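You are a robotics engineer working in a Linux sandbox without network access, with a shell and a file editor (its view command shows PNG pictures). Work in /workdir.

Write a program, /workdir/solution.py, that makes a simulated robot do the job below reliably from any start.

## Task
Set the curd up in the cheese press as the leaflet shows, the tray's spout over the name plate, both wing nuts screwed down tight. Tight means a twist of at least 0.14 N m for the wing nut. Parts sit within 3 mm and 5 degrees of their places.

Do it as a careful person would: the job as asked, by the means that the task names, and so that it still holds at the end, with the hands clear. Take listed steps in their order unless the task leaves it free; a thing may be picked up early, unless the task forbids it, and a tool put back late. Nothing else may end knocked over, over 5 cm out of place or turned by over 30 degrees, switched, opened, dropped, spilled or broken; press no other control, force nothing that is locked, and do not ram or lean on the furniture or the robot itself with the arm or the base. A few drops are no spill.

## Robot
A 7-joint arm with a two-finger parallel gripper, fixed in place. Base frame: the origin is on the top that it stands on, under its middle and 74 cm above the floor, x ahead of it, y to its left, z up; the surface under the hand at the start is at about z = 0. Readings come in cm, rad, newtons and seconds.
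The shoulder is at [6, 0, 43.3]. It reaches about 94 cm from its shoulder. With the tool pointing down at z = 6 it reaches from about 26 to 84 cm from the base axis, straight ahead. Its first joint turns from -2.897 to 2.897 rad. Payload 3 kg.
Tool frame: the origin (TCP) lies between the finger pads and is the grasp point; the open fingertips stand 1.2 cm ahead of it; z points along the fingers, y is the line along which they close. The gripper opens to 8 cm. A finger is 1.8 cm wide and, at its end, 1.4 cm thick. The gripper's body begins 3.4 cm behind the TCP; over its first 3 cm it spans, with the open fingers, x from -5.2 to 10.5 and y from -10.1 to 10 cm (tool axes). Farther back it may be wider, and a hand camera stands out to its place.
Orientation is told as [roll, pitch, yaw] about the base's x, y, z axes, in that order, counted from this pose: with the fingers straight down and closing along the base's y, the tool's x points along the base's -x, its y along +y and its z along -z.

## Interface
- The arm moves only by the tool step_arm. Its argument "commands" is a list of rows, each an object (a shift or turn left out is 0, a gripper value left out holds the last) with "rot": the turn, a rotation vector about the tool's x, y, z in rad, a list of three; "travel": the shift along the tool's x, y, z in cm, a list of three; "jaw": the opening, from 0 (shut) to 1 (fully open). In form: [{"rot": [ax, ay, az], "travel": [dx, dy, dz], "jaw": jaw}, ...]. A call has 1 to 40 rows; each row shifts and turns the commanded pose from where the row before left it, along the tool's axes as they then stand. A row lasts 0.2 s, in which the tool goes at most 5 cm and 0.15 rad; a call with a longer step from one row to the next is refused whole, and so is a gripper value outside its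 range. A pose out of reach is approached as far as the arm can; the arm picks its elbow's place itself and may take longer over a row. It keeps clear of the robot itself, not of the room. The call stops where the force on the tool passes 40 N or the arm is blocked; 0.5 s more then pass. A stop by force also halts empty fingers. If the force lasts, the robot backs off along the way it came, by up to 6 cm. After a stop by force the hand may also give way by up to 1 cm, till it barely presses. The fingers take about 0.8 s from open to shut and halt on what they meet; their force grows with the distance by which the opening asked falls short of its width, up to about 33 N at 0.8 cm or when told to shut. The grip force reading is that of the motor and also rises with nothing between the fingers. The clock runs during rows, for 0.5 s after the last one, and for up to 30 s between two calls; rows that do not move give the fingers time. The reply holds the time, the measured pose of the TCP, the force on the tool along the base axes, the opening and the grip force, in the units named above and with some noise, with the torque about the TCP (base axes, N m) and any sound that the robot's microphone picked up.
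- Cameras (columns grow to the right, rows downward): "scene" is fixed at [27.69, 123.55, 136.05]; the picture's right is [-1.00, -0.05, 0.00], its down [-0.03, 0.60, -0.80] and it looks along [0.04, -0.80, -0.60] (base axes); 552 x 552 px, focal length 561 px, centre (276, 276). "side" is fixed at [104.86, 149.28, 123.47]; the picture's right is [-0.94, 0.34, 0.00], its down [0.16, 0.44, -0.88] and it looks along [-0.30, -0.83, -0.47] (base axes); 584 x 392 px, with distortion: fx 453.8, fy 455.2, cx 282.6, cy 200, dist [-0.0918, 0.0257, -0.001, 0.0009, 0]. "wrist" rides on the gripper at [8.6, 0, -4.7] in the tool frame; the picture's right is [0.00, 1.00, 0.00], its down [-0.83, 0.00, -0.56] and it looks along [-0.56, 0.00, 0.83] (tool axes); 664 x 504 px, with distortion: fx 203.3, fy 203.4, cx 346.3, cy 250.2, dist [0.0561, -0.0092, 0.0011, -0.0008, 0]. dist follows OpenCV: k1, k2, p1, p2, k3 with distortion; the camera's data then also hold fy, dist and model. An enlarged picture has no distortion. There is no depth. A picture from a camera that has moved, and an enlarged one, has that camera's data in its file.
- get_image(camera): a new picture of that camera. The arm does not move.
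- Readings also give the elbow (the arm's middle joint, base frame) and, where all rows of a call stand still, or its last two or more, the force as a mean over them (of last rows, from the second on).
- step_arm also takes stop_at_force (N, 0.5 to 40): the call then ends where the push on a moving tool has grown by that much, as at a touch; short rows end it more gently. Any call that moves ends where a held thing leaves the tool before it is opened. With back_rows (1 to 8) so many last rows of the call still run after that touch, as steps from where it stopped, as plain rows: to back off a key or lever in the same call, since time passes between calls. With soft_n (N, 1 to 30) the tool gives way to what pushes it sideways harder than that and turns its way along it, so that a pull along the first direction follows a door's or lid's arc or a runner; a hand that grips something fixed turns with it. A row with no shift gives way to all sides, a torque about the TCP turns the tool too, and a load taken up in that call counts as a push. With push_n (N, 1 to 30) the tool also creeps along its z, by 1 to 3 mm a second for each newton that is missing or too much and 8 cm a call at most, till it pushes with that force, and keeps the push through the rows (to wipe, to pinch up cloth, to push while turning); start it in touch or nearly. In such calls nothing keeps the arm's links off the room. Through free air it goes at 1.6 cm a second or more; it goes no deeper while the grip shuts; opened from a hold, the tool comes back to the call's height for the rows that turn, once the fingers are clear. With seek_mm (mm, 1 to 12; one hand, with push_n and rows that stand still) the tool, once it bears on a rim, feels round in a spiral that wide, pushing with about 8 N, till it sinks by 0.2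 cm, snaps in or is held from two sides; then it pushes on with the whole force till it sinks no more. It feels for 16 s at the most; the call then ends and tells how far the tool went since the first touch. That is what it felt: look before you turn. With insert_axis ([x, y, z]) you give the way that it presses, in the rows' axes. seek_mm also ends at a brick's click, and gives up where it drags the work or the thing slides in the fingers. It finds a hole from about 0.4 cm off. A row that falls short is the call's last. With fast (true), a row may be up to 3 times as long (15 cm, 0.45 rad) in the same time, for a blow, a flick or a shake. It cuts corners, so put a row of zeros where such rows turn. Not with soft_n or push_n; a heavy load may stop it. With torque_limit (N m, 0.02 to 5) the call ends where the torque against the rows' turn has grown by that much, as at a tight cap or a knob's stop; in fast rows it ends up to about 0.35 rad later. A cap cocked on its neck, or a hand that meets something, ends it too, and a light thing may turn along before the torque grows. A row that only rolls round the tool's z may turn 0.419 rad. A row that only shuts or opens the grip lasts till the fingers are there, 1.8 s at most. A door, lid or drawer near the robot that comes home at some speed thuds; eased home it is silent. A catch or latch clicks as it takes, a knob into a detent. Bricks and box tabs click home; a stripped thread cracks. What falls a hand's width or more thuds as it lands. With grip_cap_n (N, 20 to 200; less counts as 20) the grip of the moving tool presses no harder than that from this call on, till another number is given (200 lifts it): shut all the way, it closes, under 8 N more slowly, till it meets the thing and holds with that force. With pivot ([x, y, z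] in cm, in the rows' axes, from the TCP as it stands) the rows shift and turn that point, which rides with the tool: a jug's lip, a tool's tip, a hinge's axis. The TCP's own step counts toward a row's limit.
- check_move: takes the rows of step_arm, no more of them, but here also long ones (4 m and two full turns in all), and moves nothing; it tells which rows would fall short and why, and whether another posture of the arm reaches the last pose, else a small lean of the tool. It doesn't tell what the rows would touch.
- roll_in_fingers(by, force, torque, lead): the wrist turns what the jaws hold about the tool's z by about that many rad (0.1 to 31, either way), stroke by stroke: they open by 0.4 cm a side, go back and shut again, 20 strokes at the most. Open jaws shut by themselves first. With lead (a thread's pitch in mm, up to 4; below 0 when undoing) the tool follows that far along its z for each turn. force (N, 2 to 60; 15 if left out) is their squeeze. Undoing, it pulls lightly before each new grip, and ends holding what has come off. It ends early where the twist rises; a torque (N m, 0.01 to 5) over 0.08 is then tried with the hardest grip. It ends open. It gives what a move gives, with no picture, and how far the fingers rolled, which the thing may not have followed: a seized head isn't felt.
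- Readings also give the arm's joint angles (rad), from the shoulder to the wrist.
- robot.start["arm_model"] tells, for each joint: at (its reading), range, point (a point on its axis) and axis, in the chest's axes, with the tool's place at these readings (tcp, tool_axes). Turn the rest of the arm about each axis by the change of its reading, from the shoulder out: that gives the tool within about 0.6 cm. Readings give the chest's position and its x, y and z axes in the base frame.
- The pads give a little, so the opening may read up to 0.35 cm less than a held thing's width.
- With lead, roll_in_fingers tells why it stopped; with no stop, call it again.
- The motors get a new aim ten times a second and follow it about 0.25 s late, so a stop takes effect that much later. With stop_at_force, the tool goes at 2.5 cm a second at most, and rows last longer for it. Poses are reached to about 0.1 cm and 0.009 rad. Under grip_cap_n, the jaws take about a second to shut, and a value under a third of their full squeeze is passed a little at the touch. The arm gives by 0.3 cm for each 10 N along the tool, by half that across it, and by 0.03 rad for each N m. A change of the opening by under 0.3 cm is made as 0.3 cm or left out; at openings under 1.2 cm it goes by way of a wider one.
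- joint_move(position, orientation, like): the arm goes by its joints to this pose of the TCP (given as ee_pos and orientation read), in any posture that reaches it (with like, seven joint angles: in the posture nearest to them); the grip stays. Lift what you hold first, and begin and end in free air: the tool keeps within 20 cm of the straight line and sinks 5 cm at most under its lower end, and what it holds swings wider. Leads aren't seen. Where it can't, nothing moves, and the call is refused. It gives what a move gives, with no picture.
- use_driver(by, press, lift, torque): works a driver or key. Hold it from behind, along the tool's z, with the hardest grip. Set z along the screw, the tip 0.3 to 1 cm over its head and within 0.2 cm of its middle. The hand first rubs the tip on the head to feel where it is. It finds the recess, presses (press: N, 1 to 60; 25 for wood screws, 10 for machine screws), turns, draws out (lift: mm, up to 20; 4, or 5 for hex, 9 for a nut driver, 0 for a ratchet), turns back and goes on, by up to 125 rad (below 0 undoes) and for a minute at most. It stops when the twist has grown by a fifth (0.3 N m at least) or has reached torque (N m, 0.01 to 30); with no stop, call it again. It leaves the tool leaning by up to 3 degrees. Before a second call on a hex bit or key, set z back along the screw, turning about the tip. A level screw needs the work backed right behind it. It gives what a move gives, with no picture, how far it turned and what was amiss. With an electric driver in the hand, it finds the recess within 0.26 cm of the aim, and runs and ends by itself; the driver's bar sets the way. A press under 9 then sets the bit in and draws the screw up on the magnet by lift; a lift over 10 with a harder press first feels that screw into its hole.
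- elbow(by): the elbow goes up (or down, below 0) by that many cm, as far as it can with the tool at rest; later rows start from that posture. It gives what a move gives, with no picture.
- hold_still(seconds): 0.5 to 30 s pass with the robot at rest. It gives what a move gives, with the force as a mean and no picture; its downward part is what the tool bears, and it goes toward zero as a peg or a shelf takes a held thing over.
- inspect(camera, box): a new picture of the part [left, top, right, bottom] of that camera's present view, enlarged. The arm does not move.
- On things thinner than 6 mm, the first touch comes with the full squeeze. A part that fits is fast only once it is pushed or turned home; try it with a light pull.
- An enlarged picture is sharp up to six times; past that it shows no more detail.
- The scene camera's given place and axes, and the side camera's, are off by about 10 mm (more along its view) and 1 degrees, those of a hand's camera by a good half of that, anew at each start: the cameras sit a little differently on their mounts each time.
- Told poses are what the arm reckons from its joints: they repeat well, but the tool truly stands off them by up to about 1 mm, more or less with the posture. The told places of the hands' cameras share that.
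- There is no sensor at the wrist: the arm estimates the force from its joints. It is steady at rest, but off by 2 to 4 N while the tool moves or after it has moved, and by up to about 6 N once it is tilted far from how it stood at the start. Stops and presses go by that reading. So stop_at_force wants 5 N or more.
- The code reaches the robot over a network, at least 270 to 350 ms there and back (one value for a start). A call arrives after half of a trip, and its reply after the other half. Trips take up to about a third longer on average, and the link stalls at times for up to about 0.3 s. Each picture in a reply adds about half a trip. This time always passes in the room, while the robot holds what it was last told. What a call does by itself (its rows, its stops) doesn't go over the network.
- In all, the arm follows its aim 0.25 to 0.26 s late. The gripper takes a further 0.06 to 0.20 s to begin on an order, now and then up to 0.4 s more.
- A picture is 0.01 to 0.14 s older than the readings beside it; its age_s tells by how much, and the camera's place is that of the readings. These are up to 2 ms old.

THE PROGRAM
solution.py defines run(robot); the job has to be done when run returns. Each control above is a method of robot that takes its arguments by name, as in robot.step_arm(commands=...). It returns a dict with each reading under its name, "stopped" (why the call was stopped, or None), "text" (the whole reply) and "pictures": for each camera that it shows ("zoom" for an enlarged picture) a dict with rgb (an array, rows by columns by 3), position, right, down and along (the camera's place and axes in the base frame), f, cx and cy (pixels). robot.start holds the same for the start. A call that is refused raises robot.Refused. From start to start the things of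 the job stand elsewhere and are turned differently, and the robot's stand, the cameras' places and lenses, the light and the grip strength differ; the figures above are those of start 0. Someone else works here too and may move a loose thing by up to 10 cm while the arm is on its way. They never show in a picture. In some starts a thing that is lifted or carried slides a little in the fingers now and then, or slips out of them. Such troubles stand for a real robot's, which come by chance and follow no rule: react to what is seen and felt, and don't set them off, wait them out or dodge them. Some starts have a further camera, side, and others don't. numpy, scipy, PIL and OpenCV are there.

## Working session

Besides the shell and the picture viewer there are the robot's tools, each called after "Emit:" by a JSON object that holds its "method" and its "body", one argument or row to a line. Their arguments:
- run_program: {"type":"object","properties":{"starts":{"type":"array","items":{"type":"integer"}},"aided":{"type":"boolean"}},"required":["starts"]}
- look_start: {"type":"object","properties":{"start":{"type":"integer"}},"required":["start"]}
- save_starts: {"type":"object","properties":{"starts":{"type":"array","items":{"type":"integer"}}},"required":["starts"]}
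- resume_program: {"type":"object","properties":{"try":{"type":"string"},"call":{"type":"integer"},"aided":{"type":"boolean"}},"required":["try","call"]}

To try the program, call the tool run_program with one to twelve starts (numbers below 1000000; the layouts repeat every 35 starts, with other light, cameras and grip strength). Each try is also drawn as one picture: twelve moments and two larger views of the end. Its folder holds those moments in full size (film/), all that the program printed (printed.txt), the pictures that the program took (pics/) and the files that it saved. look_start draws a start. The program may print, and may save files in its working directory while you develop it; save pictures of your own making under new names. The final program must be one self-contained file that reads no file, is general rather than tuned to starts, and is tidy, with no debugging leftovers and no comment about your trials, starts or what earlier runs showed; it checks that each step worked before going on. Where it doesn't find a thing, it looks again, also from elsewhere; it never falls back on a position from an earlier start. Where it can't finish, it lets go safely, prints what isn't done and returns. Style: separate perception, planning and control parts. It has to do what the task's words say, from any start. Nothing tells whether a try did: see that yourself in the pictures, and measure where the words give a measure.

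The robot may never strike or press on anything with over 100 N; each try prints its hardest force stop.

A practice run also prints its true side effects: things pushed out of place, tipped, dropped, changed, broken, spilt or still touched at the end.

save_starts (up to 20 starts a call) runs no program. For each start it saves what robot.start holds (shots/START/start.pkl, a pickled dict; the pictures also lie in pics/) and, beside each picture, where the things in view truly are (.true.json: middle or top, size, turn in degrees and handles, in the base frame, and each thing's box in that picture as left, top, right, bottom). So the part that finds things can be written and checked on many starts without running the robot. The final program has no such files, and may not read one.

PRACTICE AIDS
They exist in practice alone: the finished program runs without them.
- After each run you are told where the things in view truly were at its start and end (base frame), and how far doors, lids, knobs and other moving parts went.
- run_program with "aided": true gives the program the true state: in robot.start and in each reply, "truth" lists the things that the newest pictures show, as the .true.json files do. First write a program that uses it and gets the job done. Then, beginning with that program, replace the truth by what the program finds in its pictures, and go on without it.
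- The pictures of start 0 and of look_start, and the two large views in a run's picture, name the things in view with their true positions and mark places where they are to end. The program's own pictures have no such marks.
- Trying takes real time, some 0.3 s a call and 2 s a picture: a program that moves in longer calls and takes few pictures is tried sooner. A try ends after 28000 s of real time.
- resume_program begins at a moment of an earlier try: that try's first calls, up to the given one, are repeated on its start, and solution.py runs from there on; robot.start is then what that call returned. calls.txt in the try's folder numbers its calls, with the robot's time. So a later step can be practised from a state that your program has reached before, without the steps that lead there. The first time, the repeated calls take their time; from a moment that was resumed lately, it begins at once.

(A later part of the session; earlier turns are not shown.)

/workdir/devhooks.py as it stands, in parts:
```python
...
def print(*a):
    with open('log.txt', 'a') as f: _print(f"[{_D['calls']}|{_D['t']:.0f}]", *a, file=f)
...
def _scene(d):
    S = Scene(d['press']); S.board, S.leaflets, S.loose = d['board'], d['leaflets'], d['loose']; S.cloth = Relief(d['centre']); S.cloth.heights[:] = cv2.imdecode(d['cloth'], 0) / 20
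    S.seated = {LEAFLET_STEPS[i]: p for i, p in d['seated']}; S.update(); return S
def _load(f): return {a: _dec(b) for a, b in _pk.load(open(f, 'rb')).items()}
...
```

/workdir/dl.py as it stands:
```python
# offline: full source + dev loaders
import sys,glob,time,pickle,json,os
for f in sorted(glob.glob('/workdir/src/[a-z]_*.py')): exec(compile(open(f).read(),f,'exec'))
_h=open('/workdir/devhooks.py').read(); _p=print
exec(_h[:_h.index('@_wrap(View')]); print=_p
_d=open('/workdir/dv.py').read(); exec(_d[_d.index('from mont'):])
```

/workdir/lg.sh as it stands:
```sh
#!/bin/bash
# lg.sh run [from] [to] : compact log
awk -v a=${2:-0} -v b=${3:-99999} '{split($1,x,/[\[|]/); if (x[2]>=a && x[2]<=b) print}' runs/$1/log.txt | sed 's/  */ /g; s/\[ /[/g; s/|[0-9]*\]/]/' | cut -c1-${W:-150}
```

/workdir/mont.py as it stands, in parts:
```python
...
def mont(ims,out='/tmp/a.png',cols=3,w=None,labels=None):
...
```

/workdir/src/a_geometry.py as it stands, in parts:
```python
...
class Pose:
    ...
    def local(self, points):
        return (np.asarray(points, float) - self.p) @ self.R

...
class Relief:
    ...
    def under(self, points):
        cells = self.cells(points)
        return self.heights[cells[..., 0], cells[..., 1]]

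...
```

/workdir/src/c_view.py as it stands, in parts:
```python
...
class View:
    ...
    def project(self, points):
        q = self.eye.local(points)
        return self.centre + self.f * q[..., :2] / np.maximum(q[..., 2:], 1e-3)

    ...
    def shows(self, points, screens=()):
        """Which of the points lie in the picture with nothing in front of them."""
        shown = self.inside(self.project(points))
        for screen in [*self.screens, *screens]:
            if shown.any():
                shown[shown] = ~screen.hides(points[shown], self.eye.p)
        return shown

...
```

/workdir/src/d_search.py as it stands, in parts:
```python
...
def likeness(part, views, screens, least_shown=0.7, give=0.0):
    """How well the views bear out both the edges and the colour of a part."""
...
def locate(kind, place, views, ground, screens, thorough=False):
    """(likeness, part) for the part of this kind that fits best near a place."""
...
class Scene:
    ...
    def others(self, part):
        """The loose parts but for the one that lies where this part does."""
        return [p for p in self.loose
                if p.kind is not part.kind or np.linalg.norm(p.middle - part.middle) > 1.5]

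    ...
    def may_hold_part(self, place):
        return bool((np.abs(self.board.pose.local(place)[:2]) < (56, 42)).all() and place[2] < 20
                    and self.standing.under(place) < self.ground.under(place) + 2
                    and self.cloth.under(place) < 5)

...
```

View /tmp/a.png

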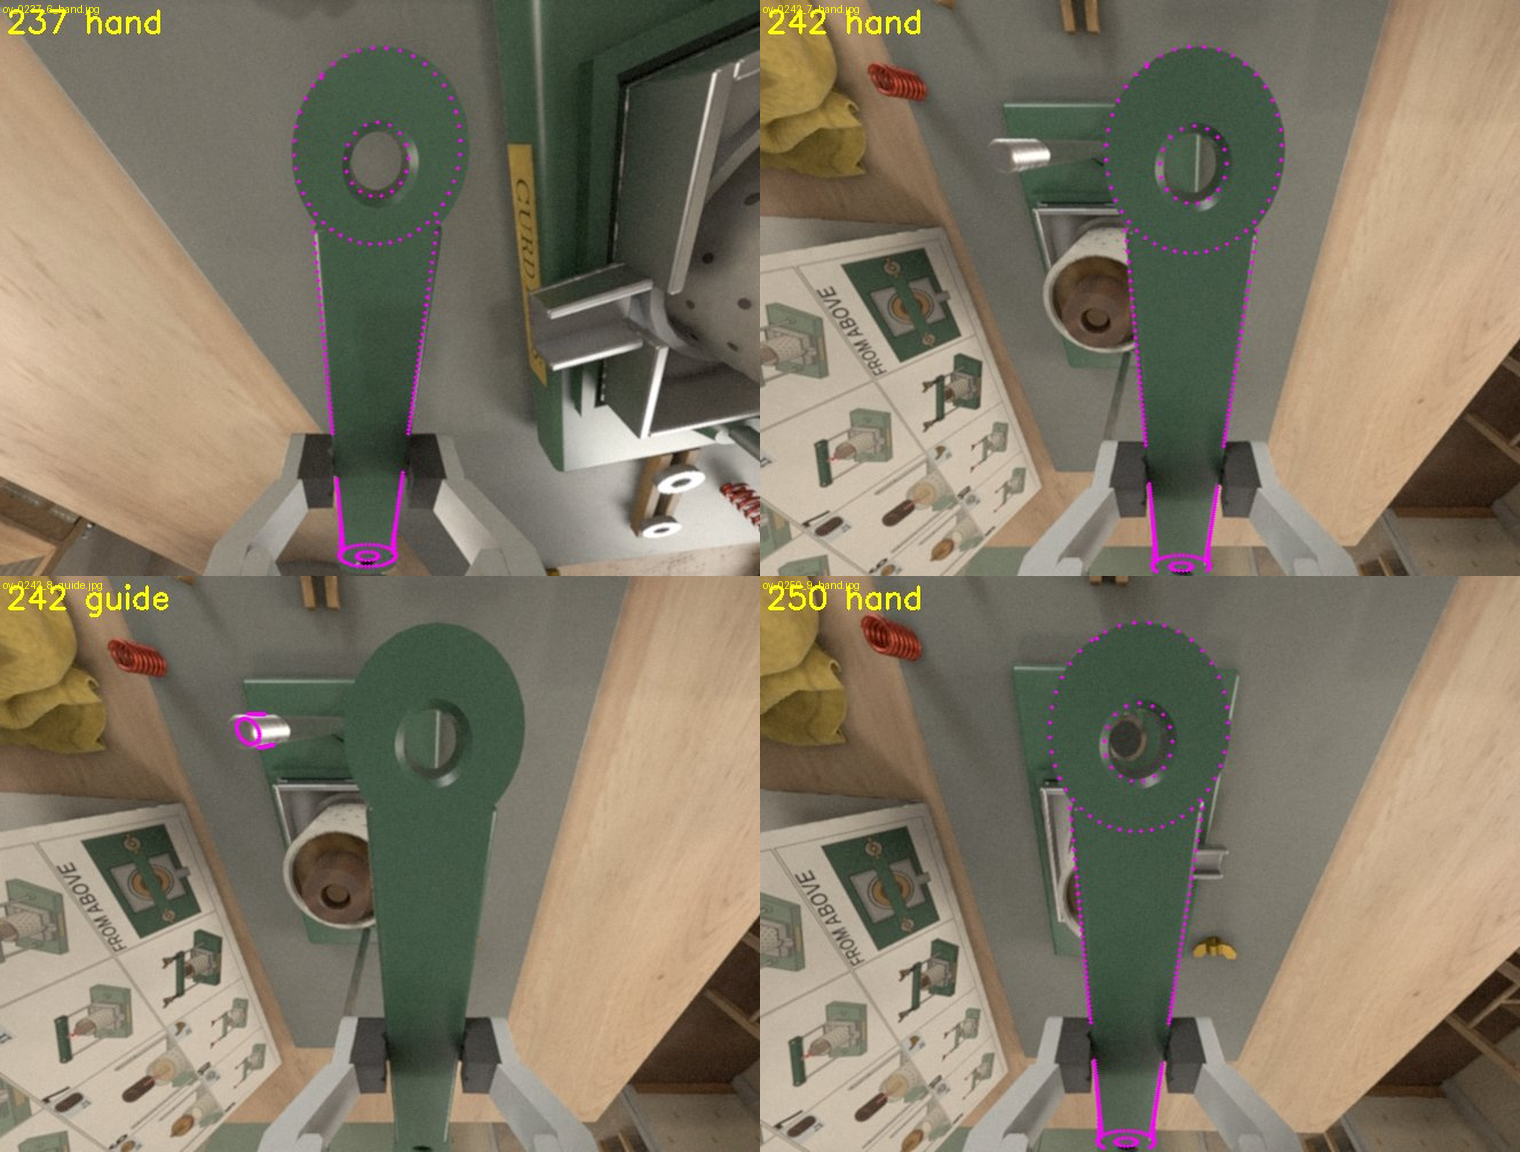

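```bash
cd /workdir; W=150 ./lg.sh 044_start76 600 | grep -v "press \[\|seat check" | head -40; cat > t22.py <<'EOF'
exec(open('/workdir/dl.py').read())
run,f=sys.argv[1:3]; true=np.array(eval(sys.argv[3]))
d=_load(f'runs/{run}/{f}.pkl'); S=_scene(d); views=d['views']; B=S.press.pose
print('local',B.local(true),'cloth',S.cloth.under(true),'may',S.may_hold_part(true))
ims=[]
for v in views:
    u=v.project(true); print(u.round(), v.size, v.shows(true[None],S.screens))
    im=v.rgb.copy(); cv2.circle(im,tuple(int(x) for x in u.clip(-5000,5000)),30,(255,0,255),2); ims.append(im)
mont(ims,cols=3,w=520)
EOF
python3 t22.py 044_start76 $(basename $(ls -t runs/044_start76/survey_* | head -1) .pkl) "[47.2,6.7,1.7]"; ls runs/044_start76/survey_*
```

```text
[615] nut -1 z 17.60 d [0.01 -0. 0. ] dyaw -2 sup 0.85 q [0.39 0.56 0.65 2.11 -0.56 0.64 -2.24]
[617] STEP wing nut 1 cpu 159
[623] exam wing nut at [24.19 -8.47 2.04] axis [-0.12 0.99 0.01] [0.69, 0.85]
[623] plan seat=False 2.2+0.5 tilt 40>38 lean 12 grip [0.17 0.57 1.56] w 4.1 cpu 2
[630] STOP row 5: F [26.08, 17.42, 2.72] [-1.0, 1.3, -2.1]
[634] hand 0.91 d [-0.08 -0. 0.11] rot [-0.5 0.5 -0.3] w 3.96
[636] STOP the held thing left the tool [44.32, 11.55, 11.1] [-0.4, 1.7, -2.5]
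[638] Setback with the wing nut: the part has slipped from the fingers
[662] SURVEY ['win[-7. 1.]']
[668] Setback with the wing nut: the wing nut is not where it was noted
[692] SURVEY ['win[35. 13.]']
[698] Setback with the wing nut: the wing nut is not where it was noted
[723] SURVEY ['win[10. 27.]']
[731] Setback with the wing nut: the wing nut is not where it was noted
[753] SURVEY ['win[35. 13.]']
[759] Setback with the wing nut: the wing nut is not where it was noted
[781] SURVEY ['win[-7. 1.]']
[787] Setback with the wing nut: the wing nut is not where it was noted
[813] SURVEY ['win[8. 29.]']
[820] Setback with the wing nut: the wing nut is not where it was noted
[846] SURVEY ['win[-7. 1.]']
[852] Setback with the wing nut: the wing nut is not where it was noted
[876] SURVEY ['win[35. 13.]']
[882] Setback with the wing nut: the wing nut is not where it was noted
[906] SURVEY ['win[9. 20.]']
[913] Setback with the wing nut: the wing nut is not where it was noted
[935] SURVEY ['win[8. 24.]']
[941] Setback with the wing nut: the wing nut is not where it was noted
[963] SURVEY ['win[-7. 1.]']
[969] Setback with the wing nut: the wing nut is not where it was noted
[995] SURVEY ['win[8. 24.]']
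[999] Setback with the wing nut: the wing nut is not where it was noted
[1021] SURVEY ['win[35. 13.]']
[1027] Setback with the wing nut: the wing nut is not where it was noted
[1027] Stopped, as the wing nut gave too many setbacks. Not done: seat a wing nut, tighten a wing nut, tighten a wing nut.
[1030] END cpu 347
local [34.97 13.14  1.79] cloth 0.0 may True
[1655. -771.] [664 504] [False]
[1307.  231.] [664 504] [False]
[854. 108.] [664 504] [False]
[401. 147.] [664 504] [ True]
[ 52. 391.] [664 504] [ True]
[-167.  245.] [664 504] [False]
runs/044_start76/survey_1021.pkl
runs/044_start76/survey_117.pkl
runs/044_start76/survey_185.pkl
runs/044_start76/survey_24.pkl
runs/044_start76/survey_292.pkl
runs/044_start76/survey_662.pkl
runs/044_start76/survey_692.pkl
runs/044_start76/survey_723.pkl
runs/044_start76/survey_753.pkl
runs/044_start76/survey_781.pkl
runs/044_start76/survey_813.pkl
runs/044_start76/survey_846.pkl
runs/044_start76/survey_876.pkl
runs/044_start76/survey_906.pkl
runs/044_start76/survey_935.pkl
runs/044_start76/survey_963.pkl
runs/044_start76/survey_995.pkl
```

View /tmp/a.png

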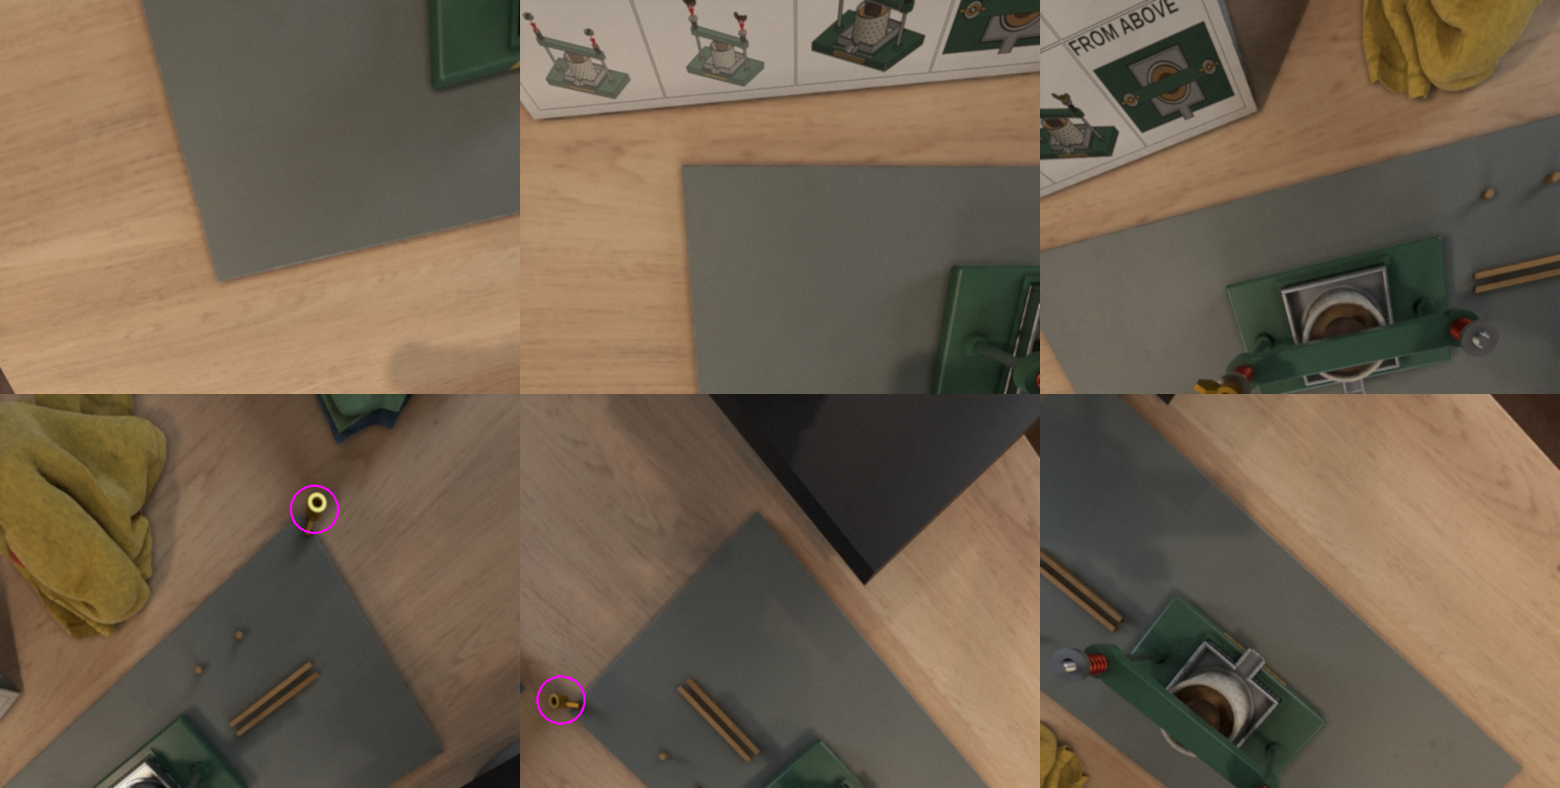

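```bash
cd /workdir; cat > t23.py <<'EOF'
# re-locate on saved exams: t23.py kindname run...
exec(open('/workdir/dl.py').read())
name=sys.argv[1]; ims=[]; labels=[]
for run in sys.argv[2:]:
  for f in sorted(glob.glob(f'runs/{run}/exam_*.pkl' if '/' not in run else f'runs/{run}.pkl')):
    d=_load(f); p0=d['part']
    if p0.kind.name[:4]!=name[:4]: continue
    S=_scene(d); views=d['views'][-2:]; B=S.press.pose; scr=S.screens+S.others(p0)
    t=time.process_time(); sc,p=locate(p0.kind,p0.middle,views,S.ground,scr,True)
    if p is None: print(f,'none'); continue
    print(f[5:], B.local(p.middle).round(1), (B.R.T@p.pose.axis).round(2), f'{sc:.2f}', [round(float(likeness(p,[v],scr,give=.15)),2) for v in views], 'old',[round(float(likeness(p0,[v],scr,give=.15)),2) for v in views], f'{time.process_time()-t:.1f}s')
EOF
OMP_NUM_THREADS=1 python3 t23.py wing 044_start72 044_start76; cat src/a_geometry.py | sed -n 1,379p
```

```text
044_start72/exam_421.pkl [25.  -5.9  2.1] [ 0.23  0.97 -0.01] 0.86 [0.87, 0.84] old [0.88, 0.84] 1.8s
044_start72/exam_450.pkl [-21.9 -12.1   2.3] [-0.  0.  1.] 0.84 [0.84, 0.83] old [0.84, 0.83] 1.8s
044_start72/exam_536.pkl [34.2 -6.8  2.4] [ 0.02 -0.04  1.  ] 0.36 [0.26, 0.47] old [0.18, 0.33] 1.1s
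044_start72/exam_567.pkl [ 9.2 22.7  1.1] [0. 0. 1.] 0.22 [0.08, 0.31] old [0.07, 0.25] 1.7s
044_start72/exam_601.pkl [10.  26.3  1.1] [0. 0. 1.] 0.32 [0.19, 0.36] old [0.12, 0.3] 1.5s
044_start72/exam_657.pkl [11.7 29.9  1.1] [ 0.08 -0.13  0.99] 0.25 [0.14, 0.34] old [0.13, 0.16] 1.8s
044_start72/exam_688.pkl [34.2 -7.1  1.9] [ 0.03 -1.   -0.08] 0.40 [0.37, 0.44] old [0.41, 0.41] 1.1s
044_start72/exam_731.pkl [34.3 -7.2  2. ] [ 0.11 -0.99 -0.09] 0.56 [0.66, 0.48] old [0.66, 0.48] 1.0s
044_start72/exam_773.pkl [34.4 -7.4  1.8] [ 0.17 -0.97 -0.2 ] 0.34 [0.38, 0.32] old [0.21, 0.21] 1.3s
044_start72/exam_805.pkl [ 8.8 29.9  0.9] [ 0.74 -0.66 -0.14] 0.26 [0.37, 0.09] old [0.29, 0.13] 1.9s
044_start72/exam_836.pkl [19.8 33.6  1.2] [ 0.16 -0.04  0.99] 0.36 [0.36, 0.24] old [0.14, 0.16] 2.1s
044_start72/exam_867.pkl [-8.   0.2 19.6] [0.02 0.03 1.  ] 0.38 [0.6, 0.05] old [0.06, 0.02] 1.1s
044_start72/exam_897.pkl [34.3 -7.6  2. ] [ 0.28 -0.96 -0.03] 0.42 [0.36, 0.46] old [0.24, 0.21] 1.2s
044_start72/exam_926.pkl [ 7.9 20.8  0.8] [0.88 0.47 0.08] 0.23 [0.32, 0.08] old [0.26, 0.06] 1.9s
044_start72/exam_954.pkl [25.4 31.2  0.8] [-0.97 -0.25  0.01] 0.33 [0.36, 0.23] old [0.19, 0.16] 2.0s
044_start76/exam_1027.pkl [35.1 12.9  1.9] [0.15 0.13 0.98] 0.32 [0.38, 0.25] old [0.13, 0.15] 1.6s
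044_start76/exam_489.pkl [28.8 -0.8  2. ] [ 0.81  0.59 -0.01] 0.81 [0.83, 0.79] old [0.83, 0.79] 1.9s
044_start76/exam_517.pkl [-21.5 -10.9   2.1] [ 0.43  0.9  -0.  ] 0.85 [0.84, 0.85] old [0.84, 0.85] 1.9s
044_start76/exam_544.pkl [-21.9 -12.    2.2] [ 0. -0.  1.] 0.79 [0.79, 0.8] old [0.79, 0.8] 1.7s
044_start76/exam_623.pkl [24.2 -8.5  2. ] [-0.12  0.99  0.01] 0.79 [0.71, 0.86] old [0.71, 0.86] 1.8s
044_start76/exam_668.pkl [-8.2  0.5 19.5] [0.07 0.01 1.  ] 0.41 [0.61, 0.1] old [0.16, 0.03] 1.2s
044_start76/exam_698.pkl [35.  12.9  1.8] [0.14 0.12 0.98] 0.32 [0.36, 0.27] old [0.23, 0.24] 1.4s
044_start76/exam_731.pkl [ 9.  27.2  0.9] [-0.95  0.   -0.3 ] 0.36 [0.36, 0.03] old [0.16, 0.03] 0.7s
044_start76/exam_759.pkl [35.  12.9  2. ] [0.13 0.11 0.99] 0.32 [0.38, 0.26] old [0.31, 0.25] 1.2s
044_start76/exam_787.pkl [-8.8  0.3 19.6] [ 0.04 -0.07  1.  ] 0.41 [0.09, 0.7] old [0.15, 0.03] 1.1s
044_start76/exam_820.pkl [ 8.1 27.2  1.1] [ 0. -0.  1.] 0.25 [0.18, 0.25] old [0.14, 0.13] 1.4s
044_start76/exam_852.pkl [-9.   0.5 19.8] [ 0.11 -0.13  0.99] 0.36 [0.07, 0.63] old [0.17, 0.03] 1.1s
044_start76/exam_882.pkl [35.  12.9  1.8] [0.17 0.14 0.98] 0.32 [0.39, 0.24] old [0.17, 0.12] 1.2s
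044_start76/exam_913.pkl [ 8.  21.2  0.8] [ 0.92  0.32 -0.21] 0.25 [0.32, 0.18] old [0.17, 0.19] 1.4s
044_start76/exam_941.pkl [ 8.2 22.   1.2] [0.61 0.67 0.44] 0.18 [0.22, 0.12] old [0.23, 0.03] 0.4s
044_start76/exam_969.pkl [-8.8  0.3 19.7] [ 0.07 -0.09  0.99] 0.40 [0.06, 0.69] old [0.15, 0.04] 0.9s
044_start76/exam_999.pkl [ 7.7 23.7  1.1] [ 0. -0.  1.] 0.19 [0.25, 0.05] old [0.24, 0.04] 0.6s
"""Sets the curd up in the cheese press as the leaflet shows.

Lengths are in cm and angles in rad. The file has five parts: geometry, the shapes
of the things, perception, planning and control.
"""
import collections
import copy
import dataclasses
import functools
import itertools

import cv2
import numpy as np
from scipy import ndimage
from scipy.spatial import ConvexHull
from scipy.spatial.transform import Rotation

# ======================================================================================
# Geometry
# ======================================================================================

X, Y, Z = np.eye(3)
DEG = np.pi / 180
FINGERS_DOWN = np.diag([-1.0, 1.0, -1.0])


def unit(v):
    v = np.asarray(v, float)
    return v / np.maximum(np.linalg.norm(v, axis=-1, keepdims=True), 1e-12)


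def turn(rotvec):
    return cv2.Rodrigues(np.asarray(rotvec, float))[0]


def rotvec(matrix):
    return Rotation.from_matrix(matrix).as_rotvec()


def angle(a, b):
    return float(np.arctan2(np.linalg.norm(np.cross(a, b)), np.dot(a, b)))


def swing(a, b):
    """The smallest rotation that takes direction a to direction b."""
    axis = np.cross(a, b)
    if np.linalg.norm(axis) < 1e-9:
        axis = np.cross(a, X if abs(a[0]) < 0.9 else Y)
    return turn(unit(axis) * angle(a, b))


def heading(R):
    return np.arctan2(R[1, 0], R[0, 0])


def tool_axes(yaw, tilt=0.0):
    """Fingers down, turned by yaw, then tilted about the line along which they close.

    A positive tilt raises the hand's camera.
    """
    return turn(Z * yaw) @ FINGERS_DOWN @ turn(Y * tilt)


def yaws(count, whole=2 * np.pi):
    return np.array([turn(Z * whole * k / count) for k in range(count)])


class Pose:
    def __init__(self, p=(0.0, 0.0, 0.0), R=None):
        self.p = np.array(p, float)
        self.R = np.eye(3) if R is None else np.array(R, float)

    def __matmul__(self, other):
        return Pose(self.p + self.R @ other.p, self.R @ other.R)

    def __call__(self, points):
        return np.asarray(points, float) @ self.R.T + self.p

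    def local(self, points):
        return (np.asarray(points, float) - self.p) @ self.R

    def inv(self):
        return Pose(-self.p @ self.R, self.R.T)

    def shifted(self, by):
        return Pose(self.p + by, self.R)

    def nudged(self, twist):
        """Shifted by twist[:3] and turned about its own origin by twist[3:] (outer axes)."""
        return Pose(self.p + twist[:3], turn(twist[3:]) @ self.R)

    def twist_from(self, other):
        return np.r_[self.p - other.p, rotvec(self.R @ other.R.T)]

    def apart_from(self, other):
        """How far off another pose is, with a turn counted by what it does 8 cm away."""
        twist = self.twist_from(other)
        return max(np.linalg.norm(twist[:3]), 8 * np.linalg.norm(twist[3:]))

    @property
    def axis(self):
        return self.R[:, 2]


class Tube:
    """An upright cylinder, with a bore if one is given."""

    def __init__(self, radius, bottom, top, bore=0.0, at=(0.0, 0.0)):
        self.radius, self.bottom, self.top, self.bore = radius, bottom, top, bore
        self.at = np.array(at, float)
        a = np.linspace(0, 2 * np.pi, 24, endpoint=False)
        rim = self.at + radius * np.c_[np.cos(a), np.sin(a)]
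        self.corners = np.vstack([np.c_[rim, np.full(len(a), z)] for z in (bottom, top)])

    def distance(self, points):
        r = np.linalg.norm(points[..., :2] - self.at, axis=-1)
        side = np.maximum(r - self.radius, self.bore - r) if self.bore else r - self.radius
        end = np.maximum(points[..., 2] - self.top, self.bottom - points[..., 2])
        outside = np.hypot(np.maximum(side, 0), np.maximum(end, 0))
        return outside + np.minimum(np.maximum(side, end), 0)

    def entry(self, points, ray, skin):
        """How many lengths of each ray lie between its point and the solid under its skin."""
        dz = np.where(np.abs(ray[:, 2]) < 1e-9, 1e-9, ray[:, 2])
        t0, t1 = (self.bottom + skin - points[:, 2]) / dz, (self.top - skin - points[:, 2]) / dz
        enter, leave = self._crossing(points, ray, self.radius - skin)
        enter = np.maximum(np.maximum(enter, np.minimum(t0, t1)), 0)
        leave = np.minimum(leave, np.maximum(t0, t1))
        if self.bore:
            bore_in, bore_out = self._crossing(points, ray, self.bore + skin)
            enter = np.where((bore_in <= enter) & (enter < bore_out), bore_out, enter)
        return np.where(enter < leave, enter, np.inf)

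    def _crossing(self, points, ray, radius):
        q = points[:, :2] - self.at
        a = (ray[:, :2] ** 2).sum(1) + 1e-12
        b = (q * ray[:, :2]).sum(1)
        root = np.sqrt(np.maximum(b * b - a * ((q ** 2).sum(1) - radius ** 2), 0))
        return (-b - root) / a, (-b + root) / a


class Hull:
    """The convex body spanned by some corners."""

    def __init__(self, corners):
        self.corners = np.array(corners, float)
        self.planes = np.unique(ConvexHull(self.corners).equations.round(6), axis=0)

    def distance(self, points):
        return (points @ self.planes[:, :3].T + self.planes[:, 3]).max(-1)

    def entry(self, points, ray, skin):
        height = points @ self.planes[:, :3].T + self.planes[:, 3] + skin
        rate = ray @ self.planes[:, :3].T
        rate = np.where(np.abs(rate) < 1e-9, 1e-9, rate)
        t = -height / rate
        enter = np.maximum(np.where(rate < 0, t, 0).max(1), 0)
        return np.where(enter < np.where(rate > 0, t, np.inf).min(1), enter, np.inf)


def box(xs, ys, zs):
    return Hull(list(itertools.product(xs, ys, zs)))


def loop(corners):
    return list(zip(corners, list(corners[1:]) + [corners[0]]))


def rectangle(half_x, half_y, z):
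    return loop([(-half_x, -half_y, z), (half_x, -half_y, z),
                 (half_x, half_y, z), (-half_x, half_y, z)])


def surface_points(solids, spacing):
    points = []
    for solid in solids:
        hull = ConvexHull(solid.corners)
        for a, b, c in hull.points[hull.simplices]:
            n = int(np.ceil(max(np.linalg.norm(e) for e in (b - a, c - b, a - c)) / spacing))
            i, j = np.triu_indices(n + 1)
            points.append(a + np.outer(i / n, b - a) + np.outer(1 - j / n, c - a))
    points = np.vstack(points)
    points = points[np.unique((points / spacing).round(), axis=0, return_index=True)[1]]
    return np.vstack([points] + [solid.corners for solid in solids])


class Shape:
    """A thing's solid pieces, and the edges by which a picture shows it.

    lines are pairs of ends; rings are (radius, z, x, y); walls are upright cylinders
    (radius, bottom, top, x, y), whose outline depends on where they are seen from.
    A coil has no steady edges, and is known by the outline of its colour alone.
    The edges of a soft thing may lie as far as play off their places.
    """

    def __init__(self, solids, lines=(), rings=(), walls=(), step=0.2, coil=False, play=0.0):
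        self.solids, self.step, self.coil, self.play = solids, step, coil, play
        points, tangents = [np.zeros((0, 3))], [np.zeros((0, 3))]
        for a, b in np.array(lines, float).reshape(-1, 2, 3):
            shares = self._shares(np.linalg.norm(b - a))
            points.append(a + shares[:, None] * (b - a))
            tangents.append(np.tile(unit(b - a), (len(shares), 1)))
        for radius, z, x, y in rings:
            a = 2 * np.pi * self._shares(2 * np.pi * radius, least=12)
            points.append(np.c_[x + radius * np.cos(a), y + radius * np.sin(a), z + 0 * a])
            tangents.append(np.c_[-np.sin(a), np.cos(a), 0 * a])
        self.points, self.tangents = np.vstack(points), np.vstack(tangents)
        self.walls = np.array([(x, y, bottom + share * (top - bottom), radius, side)
                               for radius, bottom, top, x, y in walls for side in (-1, 1)
                               for share in self._shares(top - bottom)]).reshape(-1, 5)
        self.corners = np.vstack([s.corners for s in solids])
        self.middle = (self.corners.min(0) + self.corners.max(0)) / 2
        self.reach = np.linalg.norm(self.corners - self.middle, axis=1).max()

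    def _shares(self, length, least=1):
        count = max(least, int(round(length / self.step)))
        return (np.arange(count) + 0.5) / count

    def distance(self, points):
        return np.min([s.distance(points) for s in self.solids], axis=0)

    def entry(self, points, rays, skin=0.015):
        return np.min([s.entry(points, rays, skin) for s in self.solids], axis=0)

    def filling(self):
        """Points spread through the solids."""
        low, high = self.corners.min(0), self.corners.max(0)
        points = np.random.default_rng(0).uniform(low, high, (2000, 3))
        return points[self.distance(points) < -0.08][:40]

    def skin(self):
        """Points spread over the solids."""
        return surface_points(self.solids, 0.8)

    def edges(self, eyes, every=1):
        """For each eye: points along the edges, their directions, and which of them it sees."""
        walls, count = self.walls[::every], len(eyes)
        toward = eyes[:, None, :2] - walls[:, :2]
        a = np.arctan2(toward[..., 1], toward[..., 0]) + walls[:, 4] * np.arccos(np.minimum(
            walls[:, 3] / np.maximum(np.linalg.norm(toward, axis=-1), 1e-6), 1))
        outline = walls[:, :3] + walls[:, 3:4] * np.stack([np.cos(a), np.sin(a), 0 * a], -1)
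        points = np.concatenate([np.tile(self.points[::every], (count, 1, 1)), outline], 1)
        tangents = np.vstack([self.tangents[::every], np.tile(Z, (len(walls), 1))])
        flat, rays = points.reshape(-1, 3), (eyes[:, None] - points).reshape(-1, 3)
        seen = self.entry(flat, rays) > 1
        if self.coil:
            seen &= self.entry(flat, -rays) > 1
        return points, tangents, seen.reshape(count, -1)


class Squashed(Shape):
    """A soft shape, narrowed along its y to some share of its width."""

    def __init__(self, whole, share):
        self.__dict__.update(whole.__dict__)
        self.whole, self.scale, self.play = whole, np.array([1, share, 1]), whole.play / 2

    def distance(self, points):
        return self.whole.distance(points / self.scale)

    def entry(self, points, rays, skin=0.015):
        return self.whole.entry(points / self.scale, rays / self.scale, skin)

    def edges(self, eyes, every=1):
        points, tangents, seen = self.whole.edges(eyes / self.scale, every)
        return points * self.scale, tangents * self.scale, seen


class Body:
    """A shape at a pose."""

    def __init__(self, shape, pose):
        self.shape, self.pose = shape, pose

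    @property
    def middle(self):
        return self.pose(self.shape.middle)

    def distance(self, points):
        return self.shape.distance(self.pose.local(points))

    def hides(self, points, eye, skin=-0.03):
        points = self.pose.local(points)
        return self.shape.entry(points, self.pose.local(eye) - points, skin) < 1

    @property
    def corners(self):
        return self.pose(self.shape.corners)

    def placed(self, pose):
        body = copy.copy(self)
        body.pose = pose
        return body

    def turned(self, rotation):
        """The body turned about its middle (outer axes)."""
        R = rotation @ self.pose.R
        return self.placed(Pose(self.middle - R @ self.shape.middle, R))


class Relief:
    """How high things stand over the table, as a grid round a centre."""

    CELL, HALF = 0.125, (480, 420)

    def __init__(self, centre):
        self.centre = centre
        self.heights = np.zeros((2 * self.HALF[0], 2 * self.HALF[1]), np.float32)

    def with_bodies(self, bodies, heights=0.0):
        relief = Relief(self.centre)
        np.maximum(self.heights, heights, out=relief.heights)
        for body in bodies:
            for solid in body.shape.solids:
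                corners = body.pose(solid.corners)
                cells = self.cells(corners)
                low, high = np.maximum(cells.min(0) - 1, 0), cells.max(0) + 2
                window = relief.heights[low[0]:high[0], low[1]:high[1]]
                above = self.places(np.argwhere(np.ones(window.shape)) + low, 60.0)
                down = np.tile(-body.pose.R[2], (len(above), 1))
                top = 60.0 - solid.entry(body.pose.local(above), down, 0.0)
                np.maximum(window, top.reshape(window.shape), out=window)
        return relief

    def cells(self, points):
        cells = self.centre.local(points)[..., :2] / self.CELL + self.HALF
        return np.clip(cells, 0, np.array(self.heights.shape) - 1).astype(np.int32)

    def places(self, cells, z):
        local = (cells + 0.5 - self.HALF) * self.CELL
        return self.centre(np.concatenate([local, np.full_like(local[..., :1], z)], -1))

    def under(self, points):
        cells = self.cells(points)
        return self.heights[cells[..., 0], cells[..., 1]]

    def landing(self, origin, ray, over):
        """Where a downward ray first comes within over of the top."""
        points = origin + np.arange(4, 150, 0.2)[:, None] * ray
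        return points[np.argmax(points[:, 2] - over <= self.under(points))]

    def widened(self):
        """(margin, heights) with everything grown sideways by rising margins."""
        levels, heights = [(0.0, self.heights)], self.heights
        for step in range(1, 13):
            kernel = cv2.MORPH_RECT if step % 2 else cv2.MORPH_CROSS
            heights = cv2.dilate(heights, cv2.getStructuringElement(kernel, (3, 3)))
            if step in (1, 2, 4, 7, 12):
                levels.append((step * self.CELL, heights))
        return levels

    def gaps(self, points):
        """For sets of points, the least height over each widened top."""
        index = self.cells(points) @ np.array([self.heights.shape[1], 1], np.int32)
        return [(points[..., 2] - heights.take(index)).min(-1) for _, heights in self.widened]

    def headroom(self, points):
        """For sets of points, the least height over everything that is near them."""
        cells = self.cells(points)
        return (points[..., 2] - self.widened[-1][1][cells[..., 0], cells[..., 1]]).min(-1)

    def clearance(self, points):
        """How far sets of points keep from everything. Room underneath counts double."""
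        margins = [margin for margin, _ in self.widened]
        least = [np.maximum(margin, 2 * gap)
                 for margin, gap in zip([-np.inf] + margins, self.gaps(points))]
        return np.minimum(np.min(least, axis=0), margins[-1])


def around(place, radius):
    return place + radius * np.vstack([np.eye(3), -np.eye(3)])


def padded(body, margin):
    """The body's corners, moved out from its middle by a margin."""
    return body.corners + margin * unit(body.corners - body.middle)
```

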